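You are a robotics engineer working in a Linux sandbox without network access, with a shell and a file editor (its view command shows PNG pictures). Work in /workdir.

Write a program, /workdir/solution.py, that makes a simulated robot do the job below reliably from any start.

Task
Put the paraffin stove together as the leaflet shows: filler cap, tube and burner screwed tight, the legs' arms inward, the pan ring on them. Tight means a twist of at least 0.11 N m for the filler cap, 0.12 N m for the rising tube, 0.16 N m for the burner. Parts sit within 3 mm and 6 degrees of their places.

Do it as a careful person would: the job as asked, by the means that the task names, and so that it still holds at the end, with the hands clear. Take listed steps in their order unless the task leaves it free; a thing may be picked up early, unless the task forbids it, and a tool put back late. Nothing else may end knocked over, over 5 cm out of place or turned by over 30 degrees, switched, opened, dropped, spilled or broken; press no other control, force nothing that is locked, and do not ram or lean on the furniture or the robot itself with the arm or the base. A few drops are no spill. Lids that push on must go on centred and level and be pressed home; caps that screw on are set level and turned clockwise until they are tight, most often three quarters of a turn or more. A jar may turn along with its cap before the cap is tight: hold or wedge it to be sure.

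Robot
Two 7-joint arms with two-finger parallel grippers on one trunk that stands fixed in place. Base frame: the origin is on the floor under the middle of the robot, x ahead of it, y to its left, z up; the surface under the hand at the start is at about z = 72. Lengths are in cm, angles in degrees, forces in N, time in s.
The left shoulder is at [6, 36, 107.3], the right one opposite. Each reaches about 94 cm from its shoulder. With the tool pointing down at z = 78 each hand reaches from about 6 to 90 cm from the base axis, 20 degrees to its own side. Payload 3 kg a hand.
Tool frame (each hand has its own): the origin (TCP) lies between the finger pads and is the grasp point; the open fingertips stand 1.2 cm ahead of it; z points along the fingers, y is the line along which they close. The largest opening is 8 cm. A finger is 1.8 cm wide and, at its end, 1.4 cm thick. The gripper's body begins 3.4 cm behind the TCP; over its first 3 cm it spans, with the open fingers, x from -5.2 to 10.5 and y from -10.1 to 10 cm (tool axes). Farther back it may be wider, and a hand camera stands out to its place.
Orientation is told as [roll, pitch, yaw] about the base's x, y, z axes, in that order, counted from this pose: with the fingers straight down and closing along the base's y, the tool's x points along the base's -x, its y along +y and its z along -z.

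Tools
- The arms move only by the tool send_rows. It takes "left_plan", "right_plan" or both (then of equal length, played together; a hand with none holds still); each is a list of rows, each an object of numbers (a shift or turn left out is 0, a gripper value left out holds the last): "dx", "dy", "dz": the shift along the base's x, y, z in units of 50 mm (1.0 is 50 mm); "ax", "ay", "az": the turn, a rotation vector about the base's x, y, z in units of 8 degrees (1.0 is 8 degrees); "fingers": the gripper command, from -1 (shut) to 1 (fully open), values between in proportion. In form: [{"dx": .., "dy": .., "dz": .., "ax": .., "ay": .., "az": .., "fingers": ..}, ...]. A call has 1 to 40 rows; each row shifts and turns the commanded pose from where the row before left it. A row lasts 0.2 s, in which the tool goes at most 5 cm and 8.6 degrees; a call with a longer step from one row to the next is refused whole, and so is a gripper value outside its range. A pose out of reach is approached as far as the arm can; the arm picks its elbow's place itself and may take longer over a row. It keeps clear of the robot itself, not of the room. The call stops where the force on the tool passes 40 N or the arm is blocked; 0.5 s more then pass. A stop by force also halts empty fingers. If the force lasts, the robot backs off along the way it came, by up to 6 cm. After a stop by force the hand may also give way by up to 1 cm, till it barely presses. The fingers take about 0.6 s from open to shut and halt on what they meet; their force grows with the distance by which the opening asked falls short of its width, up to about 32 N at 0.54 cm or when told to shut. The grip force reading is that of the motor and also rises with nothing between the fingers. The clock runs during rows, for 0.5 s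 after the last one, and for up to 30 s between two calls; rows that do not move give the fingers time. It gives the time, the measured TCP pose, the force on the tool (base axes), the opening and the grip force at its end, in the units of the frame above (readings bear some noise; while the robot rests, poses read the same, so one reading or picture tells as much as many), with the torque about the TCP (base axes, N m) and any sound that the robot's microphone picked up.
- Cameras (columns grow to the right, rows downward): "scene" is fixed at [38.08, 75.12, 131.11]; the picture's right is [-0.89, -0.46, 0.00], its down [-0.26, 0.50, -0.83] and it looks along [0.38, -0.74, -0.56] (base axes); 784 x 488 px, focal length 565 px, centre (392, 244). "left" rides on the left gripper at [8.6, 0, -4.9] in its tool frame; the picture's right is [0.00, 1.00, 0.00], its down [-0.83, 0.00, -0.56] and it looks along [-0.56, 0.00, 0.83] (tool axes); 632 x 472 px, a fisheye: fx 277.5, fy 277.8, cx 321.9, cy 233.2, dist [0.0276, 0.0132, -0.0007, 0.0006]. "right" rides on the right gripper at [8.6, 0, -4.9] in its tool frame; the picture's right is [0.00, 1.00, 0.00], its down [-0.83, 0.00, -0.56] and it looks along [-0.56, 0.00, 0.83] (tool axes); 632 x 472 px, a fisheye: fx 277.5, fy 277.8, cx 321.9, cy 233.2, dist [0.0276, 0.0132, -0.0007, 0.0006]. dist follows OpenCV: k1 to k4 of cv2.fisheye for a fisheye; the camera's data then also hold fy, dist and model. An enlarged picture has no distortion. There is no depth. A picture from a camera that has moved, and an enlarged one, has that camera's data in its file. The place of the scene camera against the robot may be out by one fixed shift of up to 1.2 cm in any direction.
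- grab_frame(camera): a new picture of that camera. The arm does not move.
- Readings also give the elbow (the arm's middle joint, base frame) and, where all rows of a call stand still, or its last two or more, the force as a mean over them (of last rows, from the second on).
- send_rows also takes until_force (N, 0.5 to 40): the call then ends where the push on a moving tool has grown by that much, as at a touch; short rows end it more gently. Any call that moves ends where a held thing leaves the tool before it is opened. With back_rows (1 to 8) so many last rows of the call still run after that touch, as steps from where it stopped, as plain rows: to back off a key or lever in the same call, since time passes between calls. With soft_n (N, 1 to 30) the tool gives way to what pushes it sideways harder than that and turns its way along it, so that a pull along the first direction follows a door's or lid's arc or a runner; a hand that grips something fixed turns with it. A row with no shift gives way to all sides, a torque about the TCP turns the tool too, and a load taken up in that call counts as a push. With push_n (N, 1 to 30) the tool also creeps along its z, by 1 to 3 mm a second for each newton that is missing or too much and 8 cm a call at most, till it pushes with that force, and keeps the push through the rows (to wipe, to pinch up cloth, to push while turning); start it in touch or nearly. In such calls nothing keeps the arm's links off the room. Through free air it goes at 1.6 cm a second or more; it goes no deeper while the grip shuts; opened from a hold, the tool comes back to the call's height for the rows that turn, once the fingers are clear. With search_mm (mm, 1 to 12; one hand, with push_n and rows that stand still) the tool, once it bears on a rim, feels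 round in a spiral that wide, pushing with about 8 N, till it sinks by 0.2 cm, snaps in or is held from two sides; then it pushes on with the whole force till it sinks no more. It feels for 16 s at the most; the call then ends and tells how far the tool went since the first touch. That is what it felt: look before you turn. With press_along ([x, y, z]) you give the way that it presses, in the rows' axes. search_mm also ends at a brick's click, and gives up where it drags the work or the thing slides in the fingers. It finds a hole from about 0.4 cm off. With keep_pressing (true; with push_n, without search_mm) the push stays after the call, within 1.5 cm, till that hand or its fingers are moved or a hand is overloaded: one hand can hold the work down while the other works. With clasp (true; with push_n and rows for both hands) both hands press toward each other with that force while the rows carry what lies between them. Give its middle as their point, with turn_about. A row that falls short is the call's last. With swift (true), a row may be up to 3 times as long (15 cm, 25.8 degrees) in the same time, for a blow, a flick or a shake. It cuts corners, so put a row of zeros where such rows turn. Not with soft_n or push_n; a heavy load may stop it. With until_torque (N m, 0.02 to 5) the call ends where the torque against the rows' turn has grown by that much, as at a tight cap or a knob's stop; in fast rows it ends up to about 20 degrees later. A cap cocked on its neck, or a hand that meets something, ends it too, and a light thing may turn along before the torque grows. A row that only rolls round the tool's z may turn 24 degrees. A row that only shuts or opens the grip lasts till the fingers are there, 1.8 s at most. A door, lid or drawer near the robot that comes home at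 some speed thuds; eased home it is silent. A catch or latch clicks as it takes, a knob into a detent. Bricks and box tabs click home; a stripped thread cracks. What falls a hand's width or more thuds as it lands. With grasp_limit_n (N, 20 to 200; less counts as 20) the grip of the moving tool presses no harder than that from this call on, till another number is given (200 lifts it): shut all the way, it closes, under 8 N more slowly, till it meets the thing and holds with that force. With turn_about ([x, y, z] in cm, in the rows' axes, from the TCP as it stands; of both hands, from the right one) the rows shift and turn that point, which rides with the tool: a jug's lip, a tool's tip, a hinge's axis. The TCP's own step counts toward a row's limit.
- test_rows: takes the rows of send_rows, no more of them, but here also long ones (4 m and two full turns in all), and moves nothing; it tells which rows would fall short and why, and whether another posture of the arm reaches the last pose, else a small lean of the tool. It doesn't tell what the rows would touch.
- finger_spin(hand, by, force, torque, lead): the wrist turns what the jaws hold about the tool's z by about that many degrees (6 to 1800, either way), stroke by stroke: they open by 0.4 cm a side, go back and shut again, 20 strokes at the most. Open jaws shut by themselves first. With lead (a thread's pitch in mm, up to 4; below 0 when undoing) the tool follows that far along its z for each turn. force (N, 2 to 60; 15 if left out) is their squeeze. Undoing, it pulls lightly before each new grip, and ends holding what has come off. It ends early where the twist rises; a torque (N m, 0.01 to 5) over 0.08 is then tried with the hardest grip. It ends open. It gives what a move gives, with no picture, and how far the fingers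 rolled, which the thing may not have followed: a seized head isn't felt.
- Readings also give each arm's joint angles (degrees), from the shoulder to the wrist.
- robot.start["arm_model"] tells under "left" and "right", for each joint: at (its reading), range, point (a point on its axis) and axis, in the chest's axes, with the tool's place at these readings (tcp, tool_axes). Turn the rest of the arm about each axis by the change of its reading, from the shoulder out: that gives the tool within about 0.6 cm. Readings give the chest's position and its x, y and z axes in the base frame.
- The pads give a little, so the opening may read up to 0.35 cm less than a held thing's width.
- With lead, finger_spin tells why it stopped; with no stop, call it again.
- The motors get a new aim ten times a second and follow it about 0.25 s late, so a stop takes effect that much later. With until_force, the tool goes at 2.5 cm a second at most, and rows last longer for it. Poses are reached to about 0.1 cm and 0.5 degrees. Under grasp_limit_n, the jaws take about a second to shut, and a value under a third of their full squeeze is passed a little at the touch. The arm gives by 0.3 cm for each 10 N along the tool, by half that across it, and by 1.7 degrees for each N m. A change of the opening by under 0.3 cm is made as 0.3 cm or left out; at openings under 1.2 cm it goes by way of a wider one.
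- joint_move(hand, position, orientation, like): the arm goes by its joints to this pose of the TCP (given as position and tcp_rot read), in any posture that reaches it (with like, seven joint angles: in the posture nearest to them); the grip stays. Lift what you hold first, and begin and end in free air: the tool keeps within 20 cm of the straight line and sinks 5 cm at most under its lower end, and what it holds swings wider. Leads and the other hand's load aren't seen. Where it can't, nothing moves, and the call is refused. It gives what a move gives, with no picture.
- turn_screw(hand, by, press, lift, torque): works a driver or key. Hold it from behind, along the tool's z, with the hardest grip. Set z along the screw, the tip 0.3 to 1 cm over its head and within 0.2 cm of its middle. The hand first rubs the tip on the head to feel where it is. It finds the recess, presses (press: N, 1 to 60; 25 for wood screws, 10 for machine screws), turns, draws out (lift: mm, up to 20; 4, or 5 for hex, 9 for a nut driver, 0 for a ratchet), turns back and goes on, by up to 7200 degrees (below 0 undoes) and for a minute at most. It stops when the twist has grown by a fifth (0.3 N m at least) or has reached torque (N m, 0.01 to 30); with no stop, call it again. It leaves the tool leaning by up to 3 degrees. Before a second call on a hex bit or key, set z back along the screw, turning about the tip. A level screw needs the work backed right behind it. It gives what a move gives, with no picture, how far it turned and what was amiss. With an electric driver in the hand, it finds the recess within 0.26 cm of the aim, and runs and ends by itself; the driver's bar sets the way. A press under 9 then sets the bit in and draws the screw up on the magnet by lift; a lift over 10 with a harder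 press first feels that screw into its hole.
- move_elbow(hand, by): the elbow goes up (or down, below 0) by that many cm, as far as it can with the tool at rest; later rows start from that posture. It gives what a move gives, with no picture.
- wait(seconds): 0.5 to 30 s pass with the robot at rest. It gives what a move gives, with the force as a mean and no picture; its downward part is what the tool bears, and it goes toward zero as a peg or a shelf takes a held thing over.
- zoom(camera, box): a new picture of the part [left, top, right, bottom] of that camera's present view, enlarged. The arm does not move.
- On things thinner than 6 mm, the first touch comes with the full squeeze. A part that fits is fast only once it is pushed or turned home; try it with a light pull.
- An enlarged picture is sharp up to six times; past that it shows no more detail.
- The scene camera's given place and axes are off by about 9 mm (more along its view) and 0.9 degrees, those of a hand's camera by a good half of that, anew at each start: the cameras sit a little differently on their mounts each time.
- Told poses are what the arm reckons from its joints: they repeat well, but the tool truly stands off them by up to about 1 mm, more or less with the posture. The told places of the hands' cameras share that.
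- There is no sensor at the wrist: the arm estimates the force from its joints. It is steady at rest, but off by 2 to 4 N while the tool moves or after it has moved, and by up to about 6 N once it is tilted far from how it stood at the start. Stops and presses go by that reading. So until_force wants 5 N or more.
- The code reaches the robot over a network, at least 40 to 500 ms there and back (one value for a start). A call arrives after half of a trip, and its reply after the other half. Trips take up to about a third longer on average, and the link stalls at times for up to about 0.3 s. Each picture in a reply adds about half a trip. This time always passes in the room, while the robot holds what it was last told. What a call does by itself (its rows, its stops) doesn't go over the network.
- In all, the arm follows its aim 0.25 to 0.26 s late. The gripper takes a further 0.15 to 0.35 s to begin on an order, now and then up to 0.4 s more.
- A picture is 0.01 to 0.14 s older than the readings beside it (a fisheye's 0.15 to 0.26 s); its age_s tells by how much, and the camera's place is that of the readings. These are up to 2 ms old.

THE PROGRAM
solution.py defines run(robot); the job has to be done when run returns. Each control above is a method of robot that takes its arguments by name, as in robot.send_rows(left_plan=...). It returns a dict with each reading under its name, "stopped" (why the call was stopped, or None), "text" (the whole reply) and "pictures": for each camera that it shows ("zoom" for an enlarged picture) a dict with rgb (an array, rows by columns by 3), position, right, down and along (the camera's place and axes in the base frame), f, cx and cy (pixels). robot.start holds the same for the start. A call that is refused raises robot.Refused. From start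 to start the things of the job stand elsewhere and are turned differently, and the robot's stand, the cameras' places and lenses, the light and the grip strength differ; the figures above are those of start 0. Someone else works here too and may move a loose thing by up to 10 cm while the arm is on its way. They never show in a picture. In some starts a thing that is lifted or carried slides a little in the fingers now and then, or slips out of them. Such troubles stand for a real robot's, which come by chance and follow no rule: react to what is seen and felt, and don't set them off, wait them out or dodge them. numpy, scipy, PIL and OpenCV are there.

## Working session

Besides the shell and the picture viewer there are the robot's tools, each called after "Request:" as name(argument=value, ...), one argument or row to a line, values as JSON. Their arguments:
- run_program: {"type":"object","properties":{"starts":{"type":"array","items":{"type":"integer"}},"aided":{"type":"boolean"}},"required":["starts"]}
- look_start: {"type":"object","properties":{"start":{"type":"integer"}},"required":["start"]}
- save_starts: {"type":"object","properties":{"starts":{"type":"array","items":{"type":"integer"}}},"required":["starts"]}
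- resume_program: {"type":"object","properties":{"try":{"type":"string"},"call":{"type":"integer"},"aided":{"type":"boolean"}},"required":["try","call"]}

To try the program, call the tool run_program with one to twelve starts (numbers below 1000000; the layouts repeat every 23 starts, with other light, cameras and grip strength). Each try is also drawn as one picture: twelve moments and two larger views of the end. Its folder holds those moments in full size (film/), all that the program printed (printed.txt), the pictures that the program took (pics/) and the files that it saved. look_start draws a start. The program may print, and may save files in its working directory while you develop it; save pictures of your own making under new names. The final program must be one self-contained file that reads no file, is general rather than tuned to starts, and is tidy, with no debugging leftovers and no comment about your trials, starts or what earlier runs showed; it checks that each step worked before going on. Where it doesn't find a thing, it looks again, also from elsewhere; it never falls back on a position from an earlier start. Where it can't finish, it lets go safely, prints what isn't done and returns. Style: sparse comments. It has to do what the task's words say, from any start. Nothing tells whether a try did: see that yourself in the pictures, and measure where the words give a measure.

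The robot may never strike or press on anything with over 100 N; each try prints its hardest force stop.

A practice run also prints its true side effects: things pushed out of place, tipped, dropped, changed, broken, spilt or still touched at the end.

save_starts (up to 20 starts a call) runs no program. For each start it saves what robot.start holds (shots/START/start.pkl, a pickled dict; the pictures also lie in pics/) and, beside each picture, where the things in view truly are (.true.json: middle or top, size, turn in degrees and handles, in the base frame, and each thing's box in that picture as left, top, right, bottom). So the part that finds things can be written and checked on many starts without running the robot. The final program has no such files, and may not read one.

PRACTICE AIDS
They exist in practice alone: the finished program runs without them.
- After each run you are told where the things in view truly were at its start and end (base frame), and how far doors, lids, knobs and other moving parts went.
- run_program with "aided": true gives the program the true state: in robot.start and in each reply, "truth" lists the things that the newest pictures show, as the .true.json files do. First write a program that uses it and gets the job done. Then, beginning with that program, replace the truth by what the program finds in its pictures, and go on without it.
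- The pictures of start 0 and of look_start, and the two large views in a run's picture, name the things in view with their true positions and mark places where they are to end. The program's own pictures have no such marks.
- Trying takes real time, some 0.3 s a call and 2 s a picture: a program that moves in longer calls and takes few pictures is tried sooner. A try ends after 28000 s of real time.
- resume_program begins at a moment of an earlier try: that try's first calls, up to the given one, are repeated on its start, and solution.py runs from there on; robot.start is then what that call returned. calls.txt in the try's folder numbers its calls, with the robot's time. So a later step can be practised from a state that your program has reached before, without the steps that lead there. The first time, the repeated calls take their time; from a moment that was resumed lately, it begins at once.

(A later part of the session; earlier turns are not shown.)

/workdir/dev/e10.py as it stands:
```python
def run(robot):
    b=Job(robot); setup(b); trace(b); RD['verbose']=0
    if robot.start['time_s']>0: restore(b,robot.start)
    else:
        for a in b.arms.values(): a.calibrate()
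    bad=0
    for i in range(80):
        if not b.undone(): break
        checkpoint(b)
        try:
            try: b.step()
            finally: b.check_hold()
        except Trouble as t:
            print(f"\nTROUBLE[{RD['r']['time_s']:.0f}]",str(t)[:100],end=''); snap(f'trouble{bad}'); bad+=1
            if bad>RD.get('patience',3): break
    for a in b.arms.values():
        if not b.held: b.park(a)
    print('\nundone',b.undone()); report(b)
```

View /tmp/m.png

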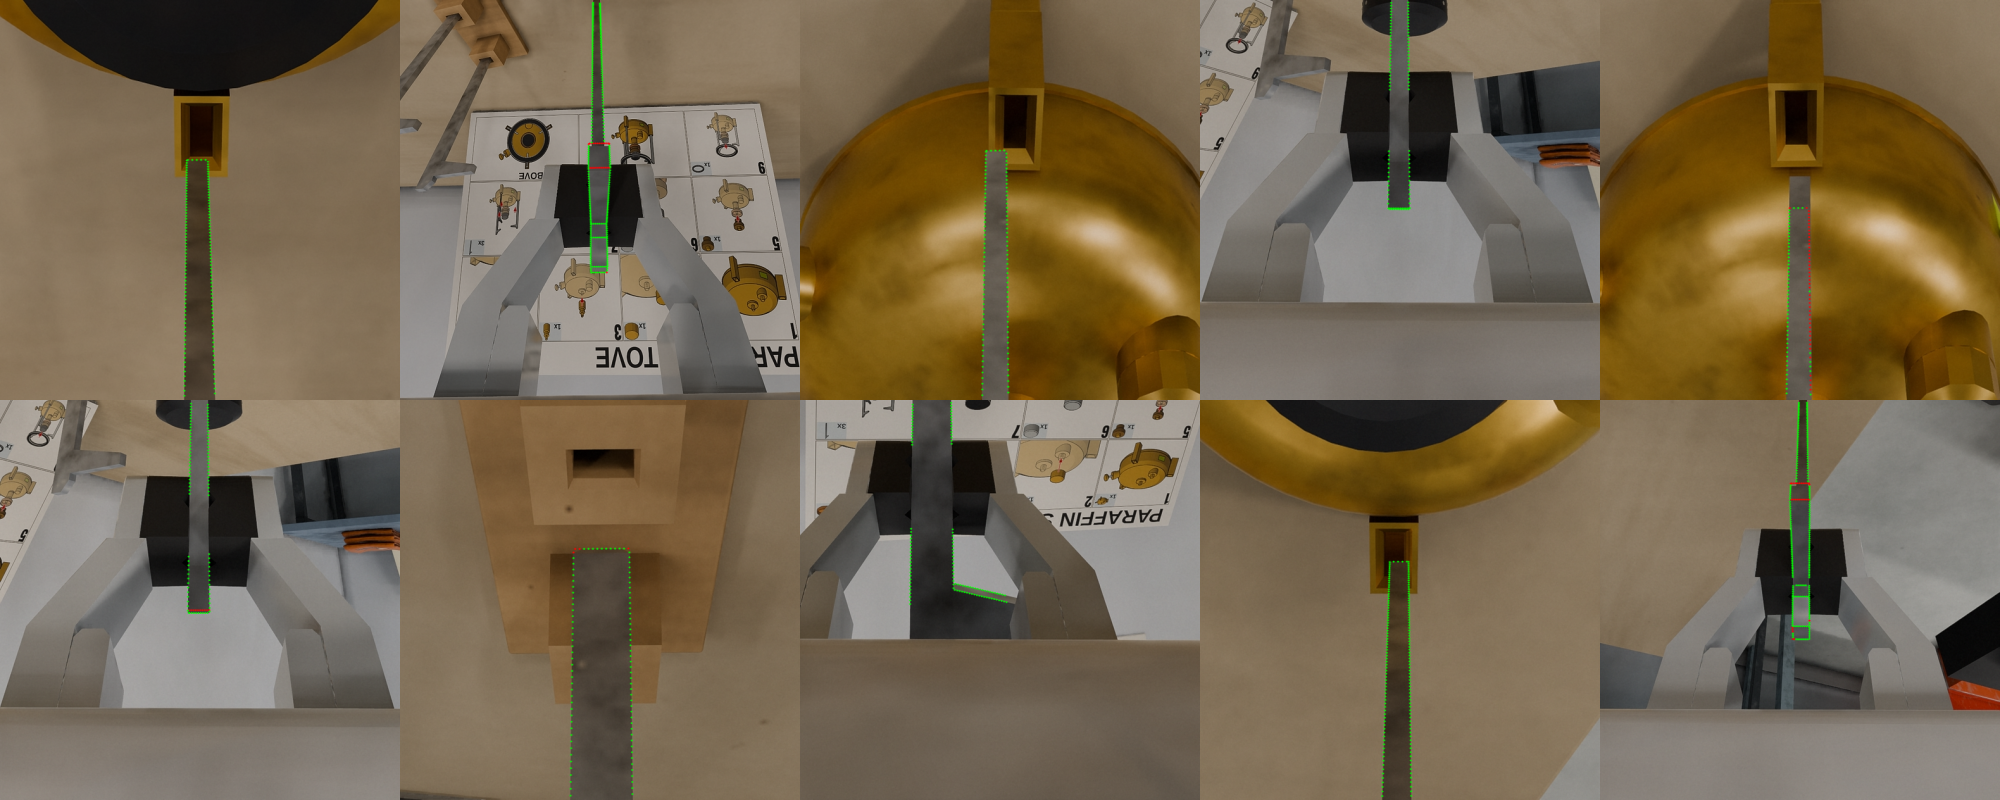

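```bash
cd /workdir/dev; ls -la; wc -l p*.py dbg.py e10.py; cat mk.sh; cat ed.py; ls /workdir/runs; ls /tmp/*.py
```

```text
total 228
drwxr-xr-x 3 agent agent  4096 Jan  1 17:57 .
drwxr-xr-x 7 agent agent  4096 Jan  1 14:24 ..
-rw-r--r-- 1 agent agent  2310 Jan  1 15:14 ba.py
-rw-r--r-- 1 agent agent  6464 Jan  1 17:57 dbg.py
-rw-r--r-- 1 agent agent  3306 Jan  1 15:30 devtools.py
-rw-r--r-- 1 agent agent   705 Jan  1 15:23 dims_f.py
-rw-r--r-- 1 agent agent  1728 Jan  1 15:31 dims_l.py
-rw-r--r-- 1 agent agent  1769 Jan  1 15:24 dims_p.py
-rw-r--r-- 1 agent agent   986 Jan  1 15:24 dims_p2.py
-rw-r--r-- 1 agent agent  2059 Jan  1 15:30 dims_t.py
-rw-r--r-- 1 agent agent   549 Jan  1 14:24 e1.py
-rw-r--r-- 1 agent agent   638 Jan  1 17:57 e10.py
-rw-r--r-- 1 agent agent  1506 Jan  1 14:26 e2.py
-rw-r--r-- 1 agent agent  1863 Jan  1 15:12 e3.py
-rw-r--r-- 1 agent agent  2734 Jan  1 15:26 e4.py
-rw-r--r-- 1 agent agent  1223 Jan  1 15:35 e5.py
-rw-r--r-- 1 agent agent  1335 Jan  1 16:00 e6.py
-rw-r--r-- 1 agent agent   185 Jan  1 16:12 e7.py
-rw-r--r-- 1 agent agent  2585 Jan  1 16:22 e8.py
-rw-r--r-- 1 agent agent  1770 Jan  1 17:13 e9.py
-rw-r--r-- 1 agent agent   116 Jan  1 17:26 ed.py
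-rw-r--r-- 1 agent agent   620 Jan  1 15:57 lay.py
-rw-r--r-- 1 agent agent  3289 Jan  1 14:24 lib0.py
-rw-r--r-- 1 agent agent   202 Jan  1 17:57 mk.sh
-rw-r--r-- 1 agent agent  1236 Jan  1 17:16 mock.py
-rw-r--r-- 1 agent agent   573 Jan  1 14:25 mont.py
drwxr-xr-x 2 agent agent  4096 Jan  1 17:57 old
-rw-r--r-- 1 agent agent  1728 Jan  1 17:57 p0_head.py
-rw-r--r-- 1 agent agent 11568 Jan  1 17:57 p1_vision.py
-rw-r--r-- 1 agent agent  4195 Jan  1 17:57 p2_models.py
-rw-r--r-- 1 agent agent  7336 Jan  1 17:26 p3_arm.py
-rw-r--r-- 1 agent agent  7185 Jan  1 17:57 p4_find.py
-rw-r--r-- 1 agent agent  6622 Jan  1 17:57 p5_plan.py
-rw-r--r-- 1 agent agent 11491 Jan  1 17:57 p6_bench.py
-rw-r--r-- 1 agent agent 15030 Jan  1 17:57 p7_hands.py
-rw-r--r-- 1 agent agent 10534 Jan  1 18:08 p8_job.py
-rw-r--r-- 1 agent agent   593 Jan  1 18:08 rp.py
-rw-r--r-- 1 agent agent  1334 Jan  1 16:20 t1.py
-rw-r--r-- 1 agent agent  1692 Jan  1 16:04 t2.py
-rw-r--r-- 1 agent agent  1612 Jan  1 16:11 t3.py
-rw-r--r-- 1 agent agent   761 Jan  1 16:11 t4.py
-rw-r--r-- 1 agent agent   793 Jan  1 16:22 t5.py
-rw-r--r-- 1 agent agent  1028 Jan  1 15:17 tri.py
   83 p0_head.py
  247 p1_vision.py
   67 p2_models.py
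  161 p3_arm.py
  147 p4_find.py
  126 p5_plan.py
  221 p6_bench.py
  295 p7_hands.py
  199 p8_job.py
  115 dbg.py
   18 e10.py
 1679 total
cd /workdir/dev; cat p0_head.py p1_vision.py p2_models.py p3_arm.py p4_find.py p5_plan.py p6_bench.py p7_hands.py p8_job.py "$@" > ../solution.py; python3 -c "exec(open('/workdir/solution.py').read())"
def sub(f,a,b):
    s=open(f).read(); assert s.count(a)==1,(f,a[:80],s.count(a)); open(f,'w').write(s.replace(a,b))
002_start0
003_start0
004_start0
005_start0
006_start7
007_start7
008_start7
009_start0
009_start1
009_start10
009_start11
009_start2
009_start4
009_start5
009_start9
010_start4
010_start5
010_start9
011_start7
012_start7
013_start7
014_start7
015_start7
016_start7
017_start7
018_start7
019_start7
/tmp/a.py
/tmp/f.py
/tmp/new.py
/tmp/t.py
```

```bash
cd /workdir/dev; cat p0*.py p1*.py p2*.py
```

```text
"""Assembles the paraffin stove in the order of its leaflet. Lengths in cm, angles in degrees."""
import collections
import copy
import functools
import itertools

import cv2
import numpy as np
from scipy import ndimage
from scipy.spatial import cKDTree
from scipy.spatial.transform import Rotation

EX, EY, EZ = np.eye(3)
DOWN = np.diag([-1.0, 1.0, -1.0])
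TABLE = 72.0


def rot(vector):
    return Rotation.from_rotvec(np.asarray(vector, float), degrees=True).as_matrix()


def rotvec(R):
    return Rotation.from_matrix(R[..., :3, :3]).as_rotvec(degrees=True)


def pose(p=(0, 0, 0), R=np.eye(3)):
    T = np.eye(4)
    T[:3, :3], T[:3, 3] = R, p
    return T


def flat(x, y, z, yaw=0.0):
    return pose((x, y, z), rot(EZ * yaw))


def apply(T, P):
    return np.asarray(P, float) @ T[:3, :3].T + T[:3, 3]


def shifted(T, d):
    return pose(T[:3, 3] + d, T[:3, :3])


def nudged(T, twist):
    return pose(T[:3, 3] + twist[:3], rot(twist[3:]) @ T[:3, :3])


inv, norm = np.linalg.inv, np.linalg.norm


def unit(v):
    return v / np.maximum(norm(v, axis=-1, keepdims=True), 1e-12)


def heading(v):
    return np.degrees(np.arctan2(v[1], v[0]))


def angle(a, b):
    return np.degrees(np.arccos(np.clip(unit(a) @ unit(b), -1, 1)))


def turned(T, pivot, vector):
    return pose(pivot, rot(vector)) @ shifted(T, -pivot)


def swung(T, pivot, point, seen):
    """T turned about a pivot, so that one of its points moves toward where it was seen."""
    return turned(T, pivot, unit(np.cross(point - pivot, seen - pivot)) * angle(point - pivot, seen - pivot))


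def first(items):
    return items[0]


def second(items):
    return items[1]


def wrap(a, period=360.0):
    return (a + period / 2) % period - period / 2


# ---------------------------------------------------------------- pictures and edge fitting

class View:
    """A picture with its camera's pose T (columns: right, down, along)."""

    def __init__(self, picture, T):
        self.picture, self.T = picture, T
        self.eye = T[:3, 3]
        self.rgb = picture["rgb"]
        self.f = np.array([picture["f"], picture.get("fy", picture["f"])])
        self.centre = np.array([picture["cx"], picture["cy"]]) - 0.5
        self.dist = picture["dist"] if picture.get("model") == "fisheye" else None
        self.smooth = cv2.GaussianBlur(self.rgb.astype(np.float32), (0, 0), 0.7)

    def project(self, P):
        q = (P - self.eye) @ self.T[:3, :3]
        if self.dist is None:
            return self.centre + self.f * q[..., :2] / np.maximum(q[..., 2:], 0.1)
        r = np.maximum(norm(q[..., :2], axis=-1, keepdims=True), 1e-9)
        t = np.arctan2(r, q[..., 2:])
        k1, k2, k3, k4 = self.dist
        t2 = t * t
        return self.centre + self.f * q[..., :2] / r * t * (1 + t2 * (k1 + t2 * (k2 + t2 * (k3 + t2 * k4))))

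    def inside(self, uv, margin=3):
        h, w = self.rgb.shape[:2]
        ok = (uv[..., 0] > margin) & (uv[..., 0] < w - 1 - margin) & (uv[..., 1] > margin) & (uv[..., 1] < h - 1 - margin)
        if self.dist is not None:
            ok &= norm(uv - self.centre, axis=-1) < 305
        return ok

    def sample(self, uv):
        uv = uv.astype(np.float32)
        return cv2.remap(self.smooth, uv[..., 0], uv[..., 1], cv2.INTER_LINEAR, borderMode=cv2.BORDER_REPLICATE)

    def scale(self, P):
        """Pixels per cm at P."""
        return self.f[0] / norm(P - self.eye)

    def silhouette(self, faces):
        mask = np.zeros(self.rgb.shape[:2], np.uint8)
        ahead = ((faces - self.eye) @ self.T[:3, 2]).min(1) > 0.5
        for corners in np.rint(self.project(faces[ahead]) * 8).astype(np.int32):
            cv2.fillConvexPoly(mask, corners, 1, shift=3)
        return mask


class Mesh:
    """Solids as (vertices, faces); its creases and outline are the edges that a picture shows."""

    def __init__(self, *solids, wires=()):
        vertices, triangles, edges = [], [], []
        for V, faces in solids:
            base, sides = len(vertices), {}
            vertices += list(V)
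            for face in faces:
                Q = V[list(face)]
                n = unit(np.cross(Q, np.roll(Q, -1, 0)).sum(0))
                triangles += [(base + face[0], base + a, base + b) for a, b in zip(face[1:], face[2:])]
                for a, b in zip(face, face[1:] + face[:1]):
                    sides.setdefault((min(a, b), max(a, b)), []).append(n)
            edges += [(base + a, base + b, n[0], n[-1]) for (a, b), n in sides.items()]
        for a, b in wires:
            edges.append((len(vertices), len(vertices) + 1, np.zeros(3), np.zeros(3)))
            vertices += [a, b]
        self.V = np.array(vertices, float)
        self.triangles = np.array(triangles, int).reshape(-1, 3)
        self.a, self.b, self.n0, self.n1 = (np.array(column) for column in zip(*edges))
        self.wire = ~self.n0.any(1)
        self.crease = (self.n0 * self.n1).sum(1) < np.cos(np.radians(33))
        self.focus = np.zeros(3), np.inf

    def near(self, point, radius):
        """The same mesh, with only the edges within a ball counting."""
        part = copy.copy(self)
        part.focus = point, radius
        return part

    def faces_at(self, T):
        return apply(T, self.V)[self.triangles]

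    def cloud(self):
        """Points all over the surface, about 0.4 cm apart."""
        points = []
        for a, b, c in self.V[self.triangles]:
            n = int(max(norm(b - a), norm(c - a), norm(c - b)) / 0.3) + 1
            i, j = np.triu_indices(n + 1)
            points.append(a + np.outer(i / n, b - a) + np.outer(1 - j / n, c - a))
        points = np.concatenate(points)
        return points[np.unique(np.rint(points / 0.4), axis=0, return_index=True)[1]]

    def edge_points(self, T, view, blockers=(), gap=7.0):
        """Evenly spaced visible edge points, as vertex pairs and the fractions between them."""
        eye = apply(inv(T), view.eye)
        sight = eye - self.V[self.a]
        front0, front1 = (self.n0 * sight).sum(1) > 0, (self.n1 * sight).sum(1) > 0
        shown = np.flatnonzero((front0 != front1) | (self.crease & front0) | self.wire)
        V = apply(T, self.V)
        uv = view.project(V)
        length = np.minimum(norm(uv[self.a[shown]] - uv[self.b[shown]], axis=1), 900)
        ends = np.cumsum(length)
        at = np.arange(gap / 2, ends[-1], gap)
        k = np.searchsorted(ends, at)
        s = 1 - (ends[k] - at) / length[k]
        a, b, outline = self.a[shown[k]], self.b[shown[k]], (front0 != front1)[shown[k]] | self.wire[shown[k]]
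        P = V[a] + s[:, None] * (V[b] - V[a])
        ok = view.inside(view.project(P)) & ((P - view.eye) @ view.T[:3, 2] > 1)
        ok &= norm(P - apply(T, self.focus[0]), axis=1) < self.focus[1]
        ok[ok] = ~hidden(P[ok], view.eye, np.concatenate([V[self.triangles], *blockers]))
        return a[ok], b[ok], s[ok], outline[ok]


def hidden(P, eye, triangles):
    A = triangles - eye
    normal = np.cross(A[:, 1] - A[:, 0], A[:, 2] - A[:, 0])
    front = (normal * A[:, 0]).sum(1) < -1e-9
    A, normal, D = A[front], normal[front], P - eye
    hit = np.ones((len(P), len(A)), bool)
    for i in range(3):
        hit &= D @ np.cross(A[:, i], A[:, (i + 1) % 3]).T <= 1e-9
    rows, cols = np.nonzero(hit)
    t = (normal[cols] * A[cols, 0]).sum(1) / np.minimum((normal[cols] * D[rows]).sum(1), -1e-12)
    out = np.zeros(len(P), bool)
    out[rows[(1 - t) * norm(D[rows], axis=1) > 0.04]] = True
    return out


def lathe(profile, sides=48, T=np.eye(4)):
    """Solid of revolution from (radius, height) pairs, counter-clockwise in that plane."""
    phi = (np.arange(sides) + 0.5) * 2 * np.pi / sides
    V, rings = [], []
    for r, z in profile:
        rings.append([len(V) + (i if r else 0) for i in range(sides)])
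        V += [(r * np.cos(p), r * np.sin(p), z) for p in (phi if r else phi[:1])]
    if profile[0] == profile[-1]:
        rings[-1] = rings[0]
    faces = [list(dict.fromkeys([lo[i - 1], lo[i], hi[i], hi[i - 1]]))
             for lo, hi in zip(rings, rings[1:]) for i in range(sides)]
    return apply(T, V), faces


def stack(rectangles, T=np.eye(4)):
    """Solid through rectangles (half x, half y, height), closed at both ends."""
    V = [(sx * x, sy * y, z) for x, y, z in rectangles for sx, sy in ((1, 1), (-1, 1), (-1, -1), (1, -1))]
    top = len(V) - 4
    faces = [[k + (i + 3) % 4, k + i, k + 4 + i, k + 4 + (i + 3) % 4] for k in range(0, top, 4) for i in range(4)]
    return apply(T, V), faces + [[3, 2, 1, 0], [top, top + 1, top + 2, top + 3]]


def box(low, high):
    low, high = np.array(low, float), np.array(high, float)
    x, y, z = (high - low) / 2
    return stack([(x, y, -z), (x, y, z)], pose((low + high) / 2))


def sheet(outline, half):
    """Flat part from its (x, z) outline, counter-clockwise, all of it in sight of its first corner."""
    n = len(outline)
    V = np.array([(x, y, z) for y in (-half, half) for x, z in outline])
    faces = [[i, (i - 1) % n, n + (i - 1) % n, n + i] for i in range(n)]
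    return V, faces + [list(range(n)), [n] + list(range(2 * n - 1, n, -1))]


class Probe:
    """Edge strength of a picture along the normals of a mesh's edge points."""

    def __init__(self, mesh, T, view, reach, blockers=()):
        self.view, self.reach = view, reach
        gap = np.clip(0.1 * view.scale(T[:3, 3]), 3.0, 7.0)
        self.a, self.b, self.s, self.outline = mesh.edge_points(T, view, blockers, gap)
        V = apply(T, mesh.V)
        self.P = self.points(V)
        self.uv = view.project(self.P)
        along = unit(view.project(self.P + 0.02 * unit(V[self.b] - V[self.a])) - self.uv)
        self.normal = along[:, ::-1] * (1, -1)
        self.steps = np.arange(-reach, reach + 1.0)
        self.slope = np.zeros((len(self.P), len(self.steps)))
        if len(self.P):
            line = self.uv[:, None] + self.normal[:, None] * np.arange(-reach - 1, reach + 2.0)[:, None]
            colour = sum(view.sample(line + k * along[:, None]) for k in (-2.4, -1.2, 0, 1.2, 2.4)) / 5
            self.slope = norm(colour[:, 2:] - colour[:, :-2], axis=2) / 2

    def points(self, V):
        return V[self.a] + self.s[:, None] * (V[self.b] - V[self.a])

    def offsets(self, P):
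        return ((self.view.project(P) - self.uv) * self.normal).sum(-1)

    def jacobian(self, origin):
        arm = self.P - origin
        moves = [np.broadcast_to(e, arm.shape) for e in np.eye(3)] + [np.cross(e, arm) * np.pi / 180 for e in np.eye(3)]
        return np.stack([self.offsets(self.P + 0.01 * m) / 0.01 for m in moves], 1)

    def peaks(self):
        """Strength (0 to 1) and exact place of each local maximum."""
        g = self.slope
        left, right = np.roll(g, 1, 1), np.roll(g, -1, 1)
        top = (g >= left) & (g > right)
        top[:, [0, -1]] = False
        place = self.steps + np.where(top, 0.5 * (right - left) / np.maximum(2 * g - left - right, 1e-6), 0)
        return top * g * g / (g * g + 9.0), place


def fit(mesh, T, views, spread, blockers=(), search=0.0):
    """Moves a mesh onto the edges in the views. spread is the doubt in x, y, z and the three turns;
    search (cm) first tries shifts that wide. Returns the pose and the share of edges that match."""
    spread = np.maximum(np.array(spread, float), 1e-4)
    scale = max(view.scale(T[:3, 3]) for view in views)

    def probes(reach):
        found = [Probe(mesh, T, view, reach, blockers) for view in views]
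        J = np.concatenate([p.jacobian(T[:3, 3]) for p in found])
        strength, place = (np.concatenate(c) for c in zip(*(p.peaks() for p in found)))
        return J, strength, place

    if search:
        reach = int(search * scale * 1.3) + 6
        J, strength, _ = probes(reach)
        if len(J) < 12:
            return T, 0.0
        step = max(search / 14, 1.5 / scale)
        field = ndimage.gaussian_filter1d(strength, max(1.0, 0.6 * step * scale), axis=1)
        weak = np.linalg.eigh((J[:, :3] * spread[:3]).T @ (J[:, :3] * spread[:3]))[1]
        axes = [unit(spread[:3] * weak[:, i]) for i in (2, 1, 0)]
        ticks = np.arange(-search, search + 1e-6, step)
        depths = np.linspace(-search, search, 7) if spread[:3].min() > 0.1 else [0.0]
        shifts = np.array(list(itertools.product(ticks, ticks, depths))) @ np.array(axes)
        index = np.clip(np.rint(shifts @ J[:, :3].T).astype(int) + reach, 0, 2 * reach)
        T = shifted(T, shifts[field[np.arange(len(J)), index].sum(1).argmax()])
    moved = np.zeros(6)
    for widths in ((7, 5, 4), (4, 3, 2.2), (2.2, 1.5, 1.2), (1.2, 1.0, 1.0)):
        J, strength, place = probes(int(2.5 * widths[0]) + 3)
        if len(J) < 12:
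            return T, 0.0
        delta, rows = np.zeros(6), np.arange(len(J))
        for width in np.repeat(widths, 2):
            miss = place - (J @ delta)[:, None]
            pull = strength * np.exp(-0.5 * (miss / width) ** 2)
            best = pull.argmax(1)
            w = pull[rows, best] / (2.0 * width) ** 2
            delta = np.linalg.solve((J.T * w) @ J + np.diag(spread ** -2),
                                    (J.T * w) @ place[rows, best] - moved * spread ** -2)
        T, moved = nudged(T, delta), moved + delta
    return T, float((strength * np.exp(-0.5 * (miss / 1.5) ** 2)).max(1).mean())


# ---------------------------------------------------------------- shapes of the things

SOCKET_RADIUS, SOCKET_FLOOR, SOCKET_TOP, SOCKET_ANGLES = 7.04, 2.0, 5.0, (90, 210, 330)
FILLER_AT = (0.0, -4.3)


def tank_mesh():
    dome = [(4.45 + 1.74 * np.cos(t), 4.27 + 2.0 * np.sin(t)) for t in np.linspace(0, 1.3, 7)]
    pump = [(0, 0), (0.9, 0), (0.9, 1.25), (1.04, 1.25), (1.04, 2.06), (0.2, 2.06), (0.2, 3.2), (0.9, 3.34), (0.9, 3.55), (0, 3.8)]
    socket = [(0.82, 0.52, 0), (0.855, 0.555, SOCKET_TOP), (0.72, 0.42, SOCKET_TOP), (0.57, 0.27, 4.7)]
    return Mesh(
        lathe([(0, 1.54), (6.265, 1.54), (6.265, 1.7), (6.19, 1.9)] + dome + [(0, 6.5)]),
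        lathe([(0, 6), (1.2, 6), (1.2, 7.0), (0.385, 7.0), (0.385, 7.85), (0.29, 8.0), (0, 8.0)], 24),
        lathe([(0, 5.3), (1.1, 5.3), (1.1, 7.2), (0.48, 7.2), (0.48, 7.92), (0.4, 8.1), (0, 8.1)], 24, pose((*FILLER_AT, 0))),
        lathe(pump, 20, flat(0, 0, 0, 30) @ pose((5.6, 0, 4.65), rot((0, 68, 0)))),
        *[stack(socket, flat(0, 0, 0, a) @ pose((SOCKET_RADIUS, 0, 0))) for a in SOCKET_ANGLES])


def pad_edges(opening):
    lines = []
    for side in (1, -1):
        for ends in (((0.741, 0.15, 1.083), (0.741, 0.85, 1.083)), ((0.865, 0.954, 0.85), (0.865, 0.954, -0.45)),
                     ((0.78, 0.811, -0.584), (-0.72, 0.811, -0.584)), ((-0.807, 0.12, -0.584), (-0.807, 0.75, -0.584))):
            lines.append([(x, side * (opening / 2 + y), z) for x, y, z in ends])
    return Mesh(wires=lines)


def finger_faces(opening):
    """Slightly oversized fingers and palm, as what hides things from the hand's camera."""
    solids = [box((-2.2, -10.2, -10), (2.2, 10.2, -3.3))]
    for side in (1, -1):
        for low, high in (((-0.95, -0.04, -0.66), (0.95, 1.6, 1.3)), ((-1.0, 0.75, -1.6), (1.0, 2.4, -0.5)),
                          ((-1.1, 1.2, -3.4), (1.1, 2.9, -1.5))):
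            y = sorted(side * (opening / 2 + v) for v in (low[1], high[1]))
            solids.append(box((low[0], y[0], low[2]), (high[0], y[1], high[2])))
    return Mesh(*solids).faces_at(np.eye(4))


PROFILES = {
    "filler cap": (12, [(0, 1.0), (0.52, 1.0), (0.52, 0), (1.1, 0), (1.1, 1.2), (0.8, 1.4), (0, 1.4)]),
    "rising tube": (12, [(0, 1.2), (0.43, 1.2), (0.43, 0.08), (0.52, 0), (1.1, 0), (1.1, 2.2), (0.75, 2.4), (0.75, 3.2),
                         (0.9, 3.2), (0.9, 3.4), (0.385, 3.4), (0.385, 4.5), (0.29, 4.7), (0, 4.7)]),
    "spirit cup": (48, [(0.45, 0), (2.0, 0), (2.2, 0.2), (2.2, 1.2), (2.05, 1.2), (2.05, 0.5), (2.02, 0.4), (1.95, 0.33), (1.85, 0.3),
                        (0.45, 0.3), (0.45, 0)]),
    "burner": (48, [(0, 1.2), (0.43, 1.2), (0.43, 0), (1.3, 0), (1.3, 1.6), (2.1, 2.1), (2.1, 3.2), (0.8, 3.2), (0.8, 3.85),
                    (0.65, 4.0), (0, 4.0)]),
    "inner cap": (48, [(0, 1.0), (0.9, 1.0), (0.9, 0), (1.25, 0), (1.25, 1.15), (1.1, 1.3), (0, 1.3)]),
    "outer cap": (48, [(0, 1.5), (1.4, 1.5), (1.4, 0), (1.8, 0), (1.8, 1.55), (1.4, 1.8), (0, 1.8)]),
    "pan ring": (48, [(4.8, 0), (6.2, 0), (6.2, 0.77), (4.8, 0.77), (4.8, 0)]),
}
MESHES = {name: Mesh(lathe(profile, sides)) for name, (sides, profile) in PROFILES.items()}
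MESHES["tank"] = tank_mesh()
LEGS = ("first leg", "second leg", "third leg")
MESHES.update(dict.fromkeys(LEGS, Mesh(sheet([(-0.5, 14.1), (-0.5, 0), (0.5, 0), (0.5, 16), (-0.1, 16), (-0.5, 15.5),
                                              (-0.5, 15.2), (-3.4, 15.2), (-3.4, 14.7)], 0.2))))
SLOTS = [pose((0, y, 0.8)) for y in (-5.5, 0, 5.5)]
MESHES["holder"] = Mesh(box((-3, -8, 0), (3, 8, 0.8)),
                        *[stack([(1.4, 1.1, 0), (1.4, 1.1, 2.8), (0.68, 0.38, 2.8), (0.57, 0.27, 2.5)], T) for T in SLOTS])

SMALL = ("filler cap", "rising tube", "spirit cup", "burner", "inner cap", "outer cap")
ORDER = SMALL + LEGS + ("pan ring",)
SOCKETS = [flat(0, 0, 0, a) @ pose((SOCKET_RADIUS, 0, SOCKET_FLOOR)) for a in SOCKET_ANGLES]
SEATS = {"filler cap": (*FILLER_AT, 7.2), "rising tube": (0, 0, 7.0), "spirit cup": (0, 0, 10.4), "burner": (0, 0, 10.7),
         "inner cap": (0, 0, 13.9), "outer cap": (0, 0, 13.9), "pan ring": (0, 0, 17.2)}
TINTS = {"inner cap": "cool", "outer cap": "dark", "pan ring": "dark", **dict.fromkeys(LEGS, "cool")}
```

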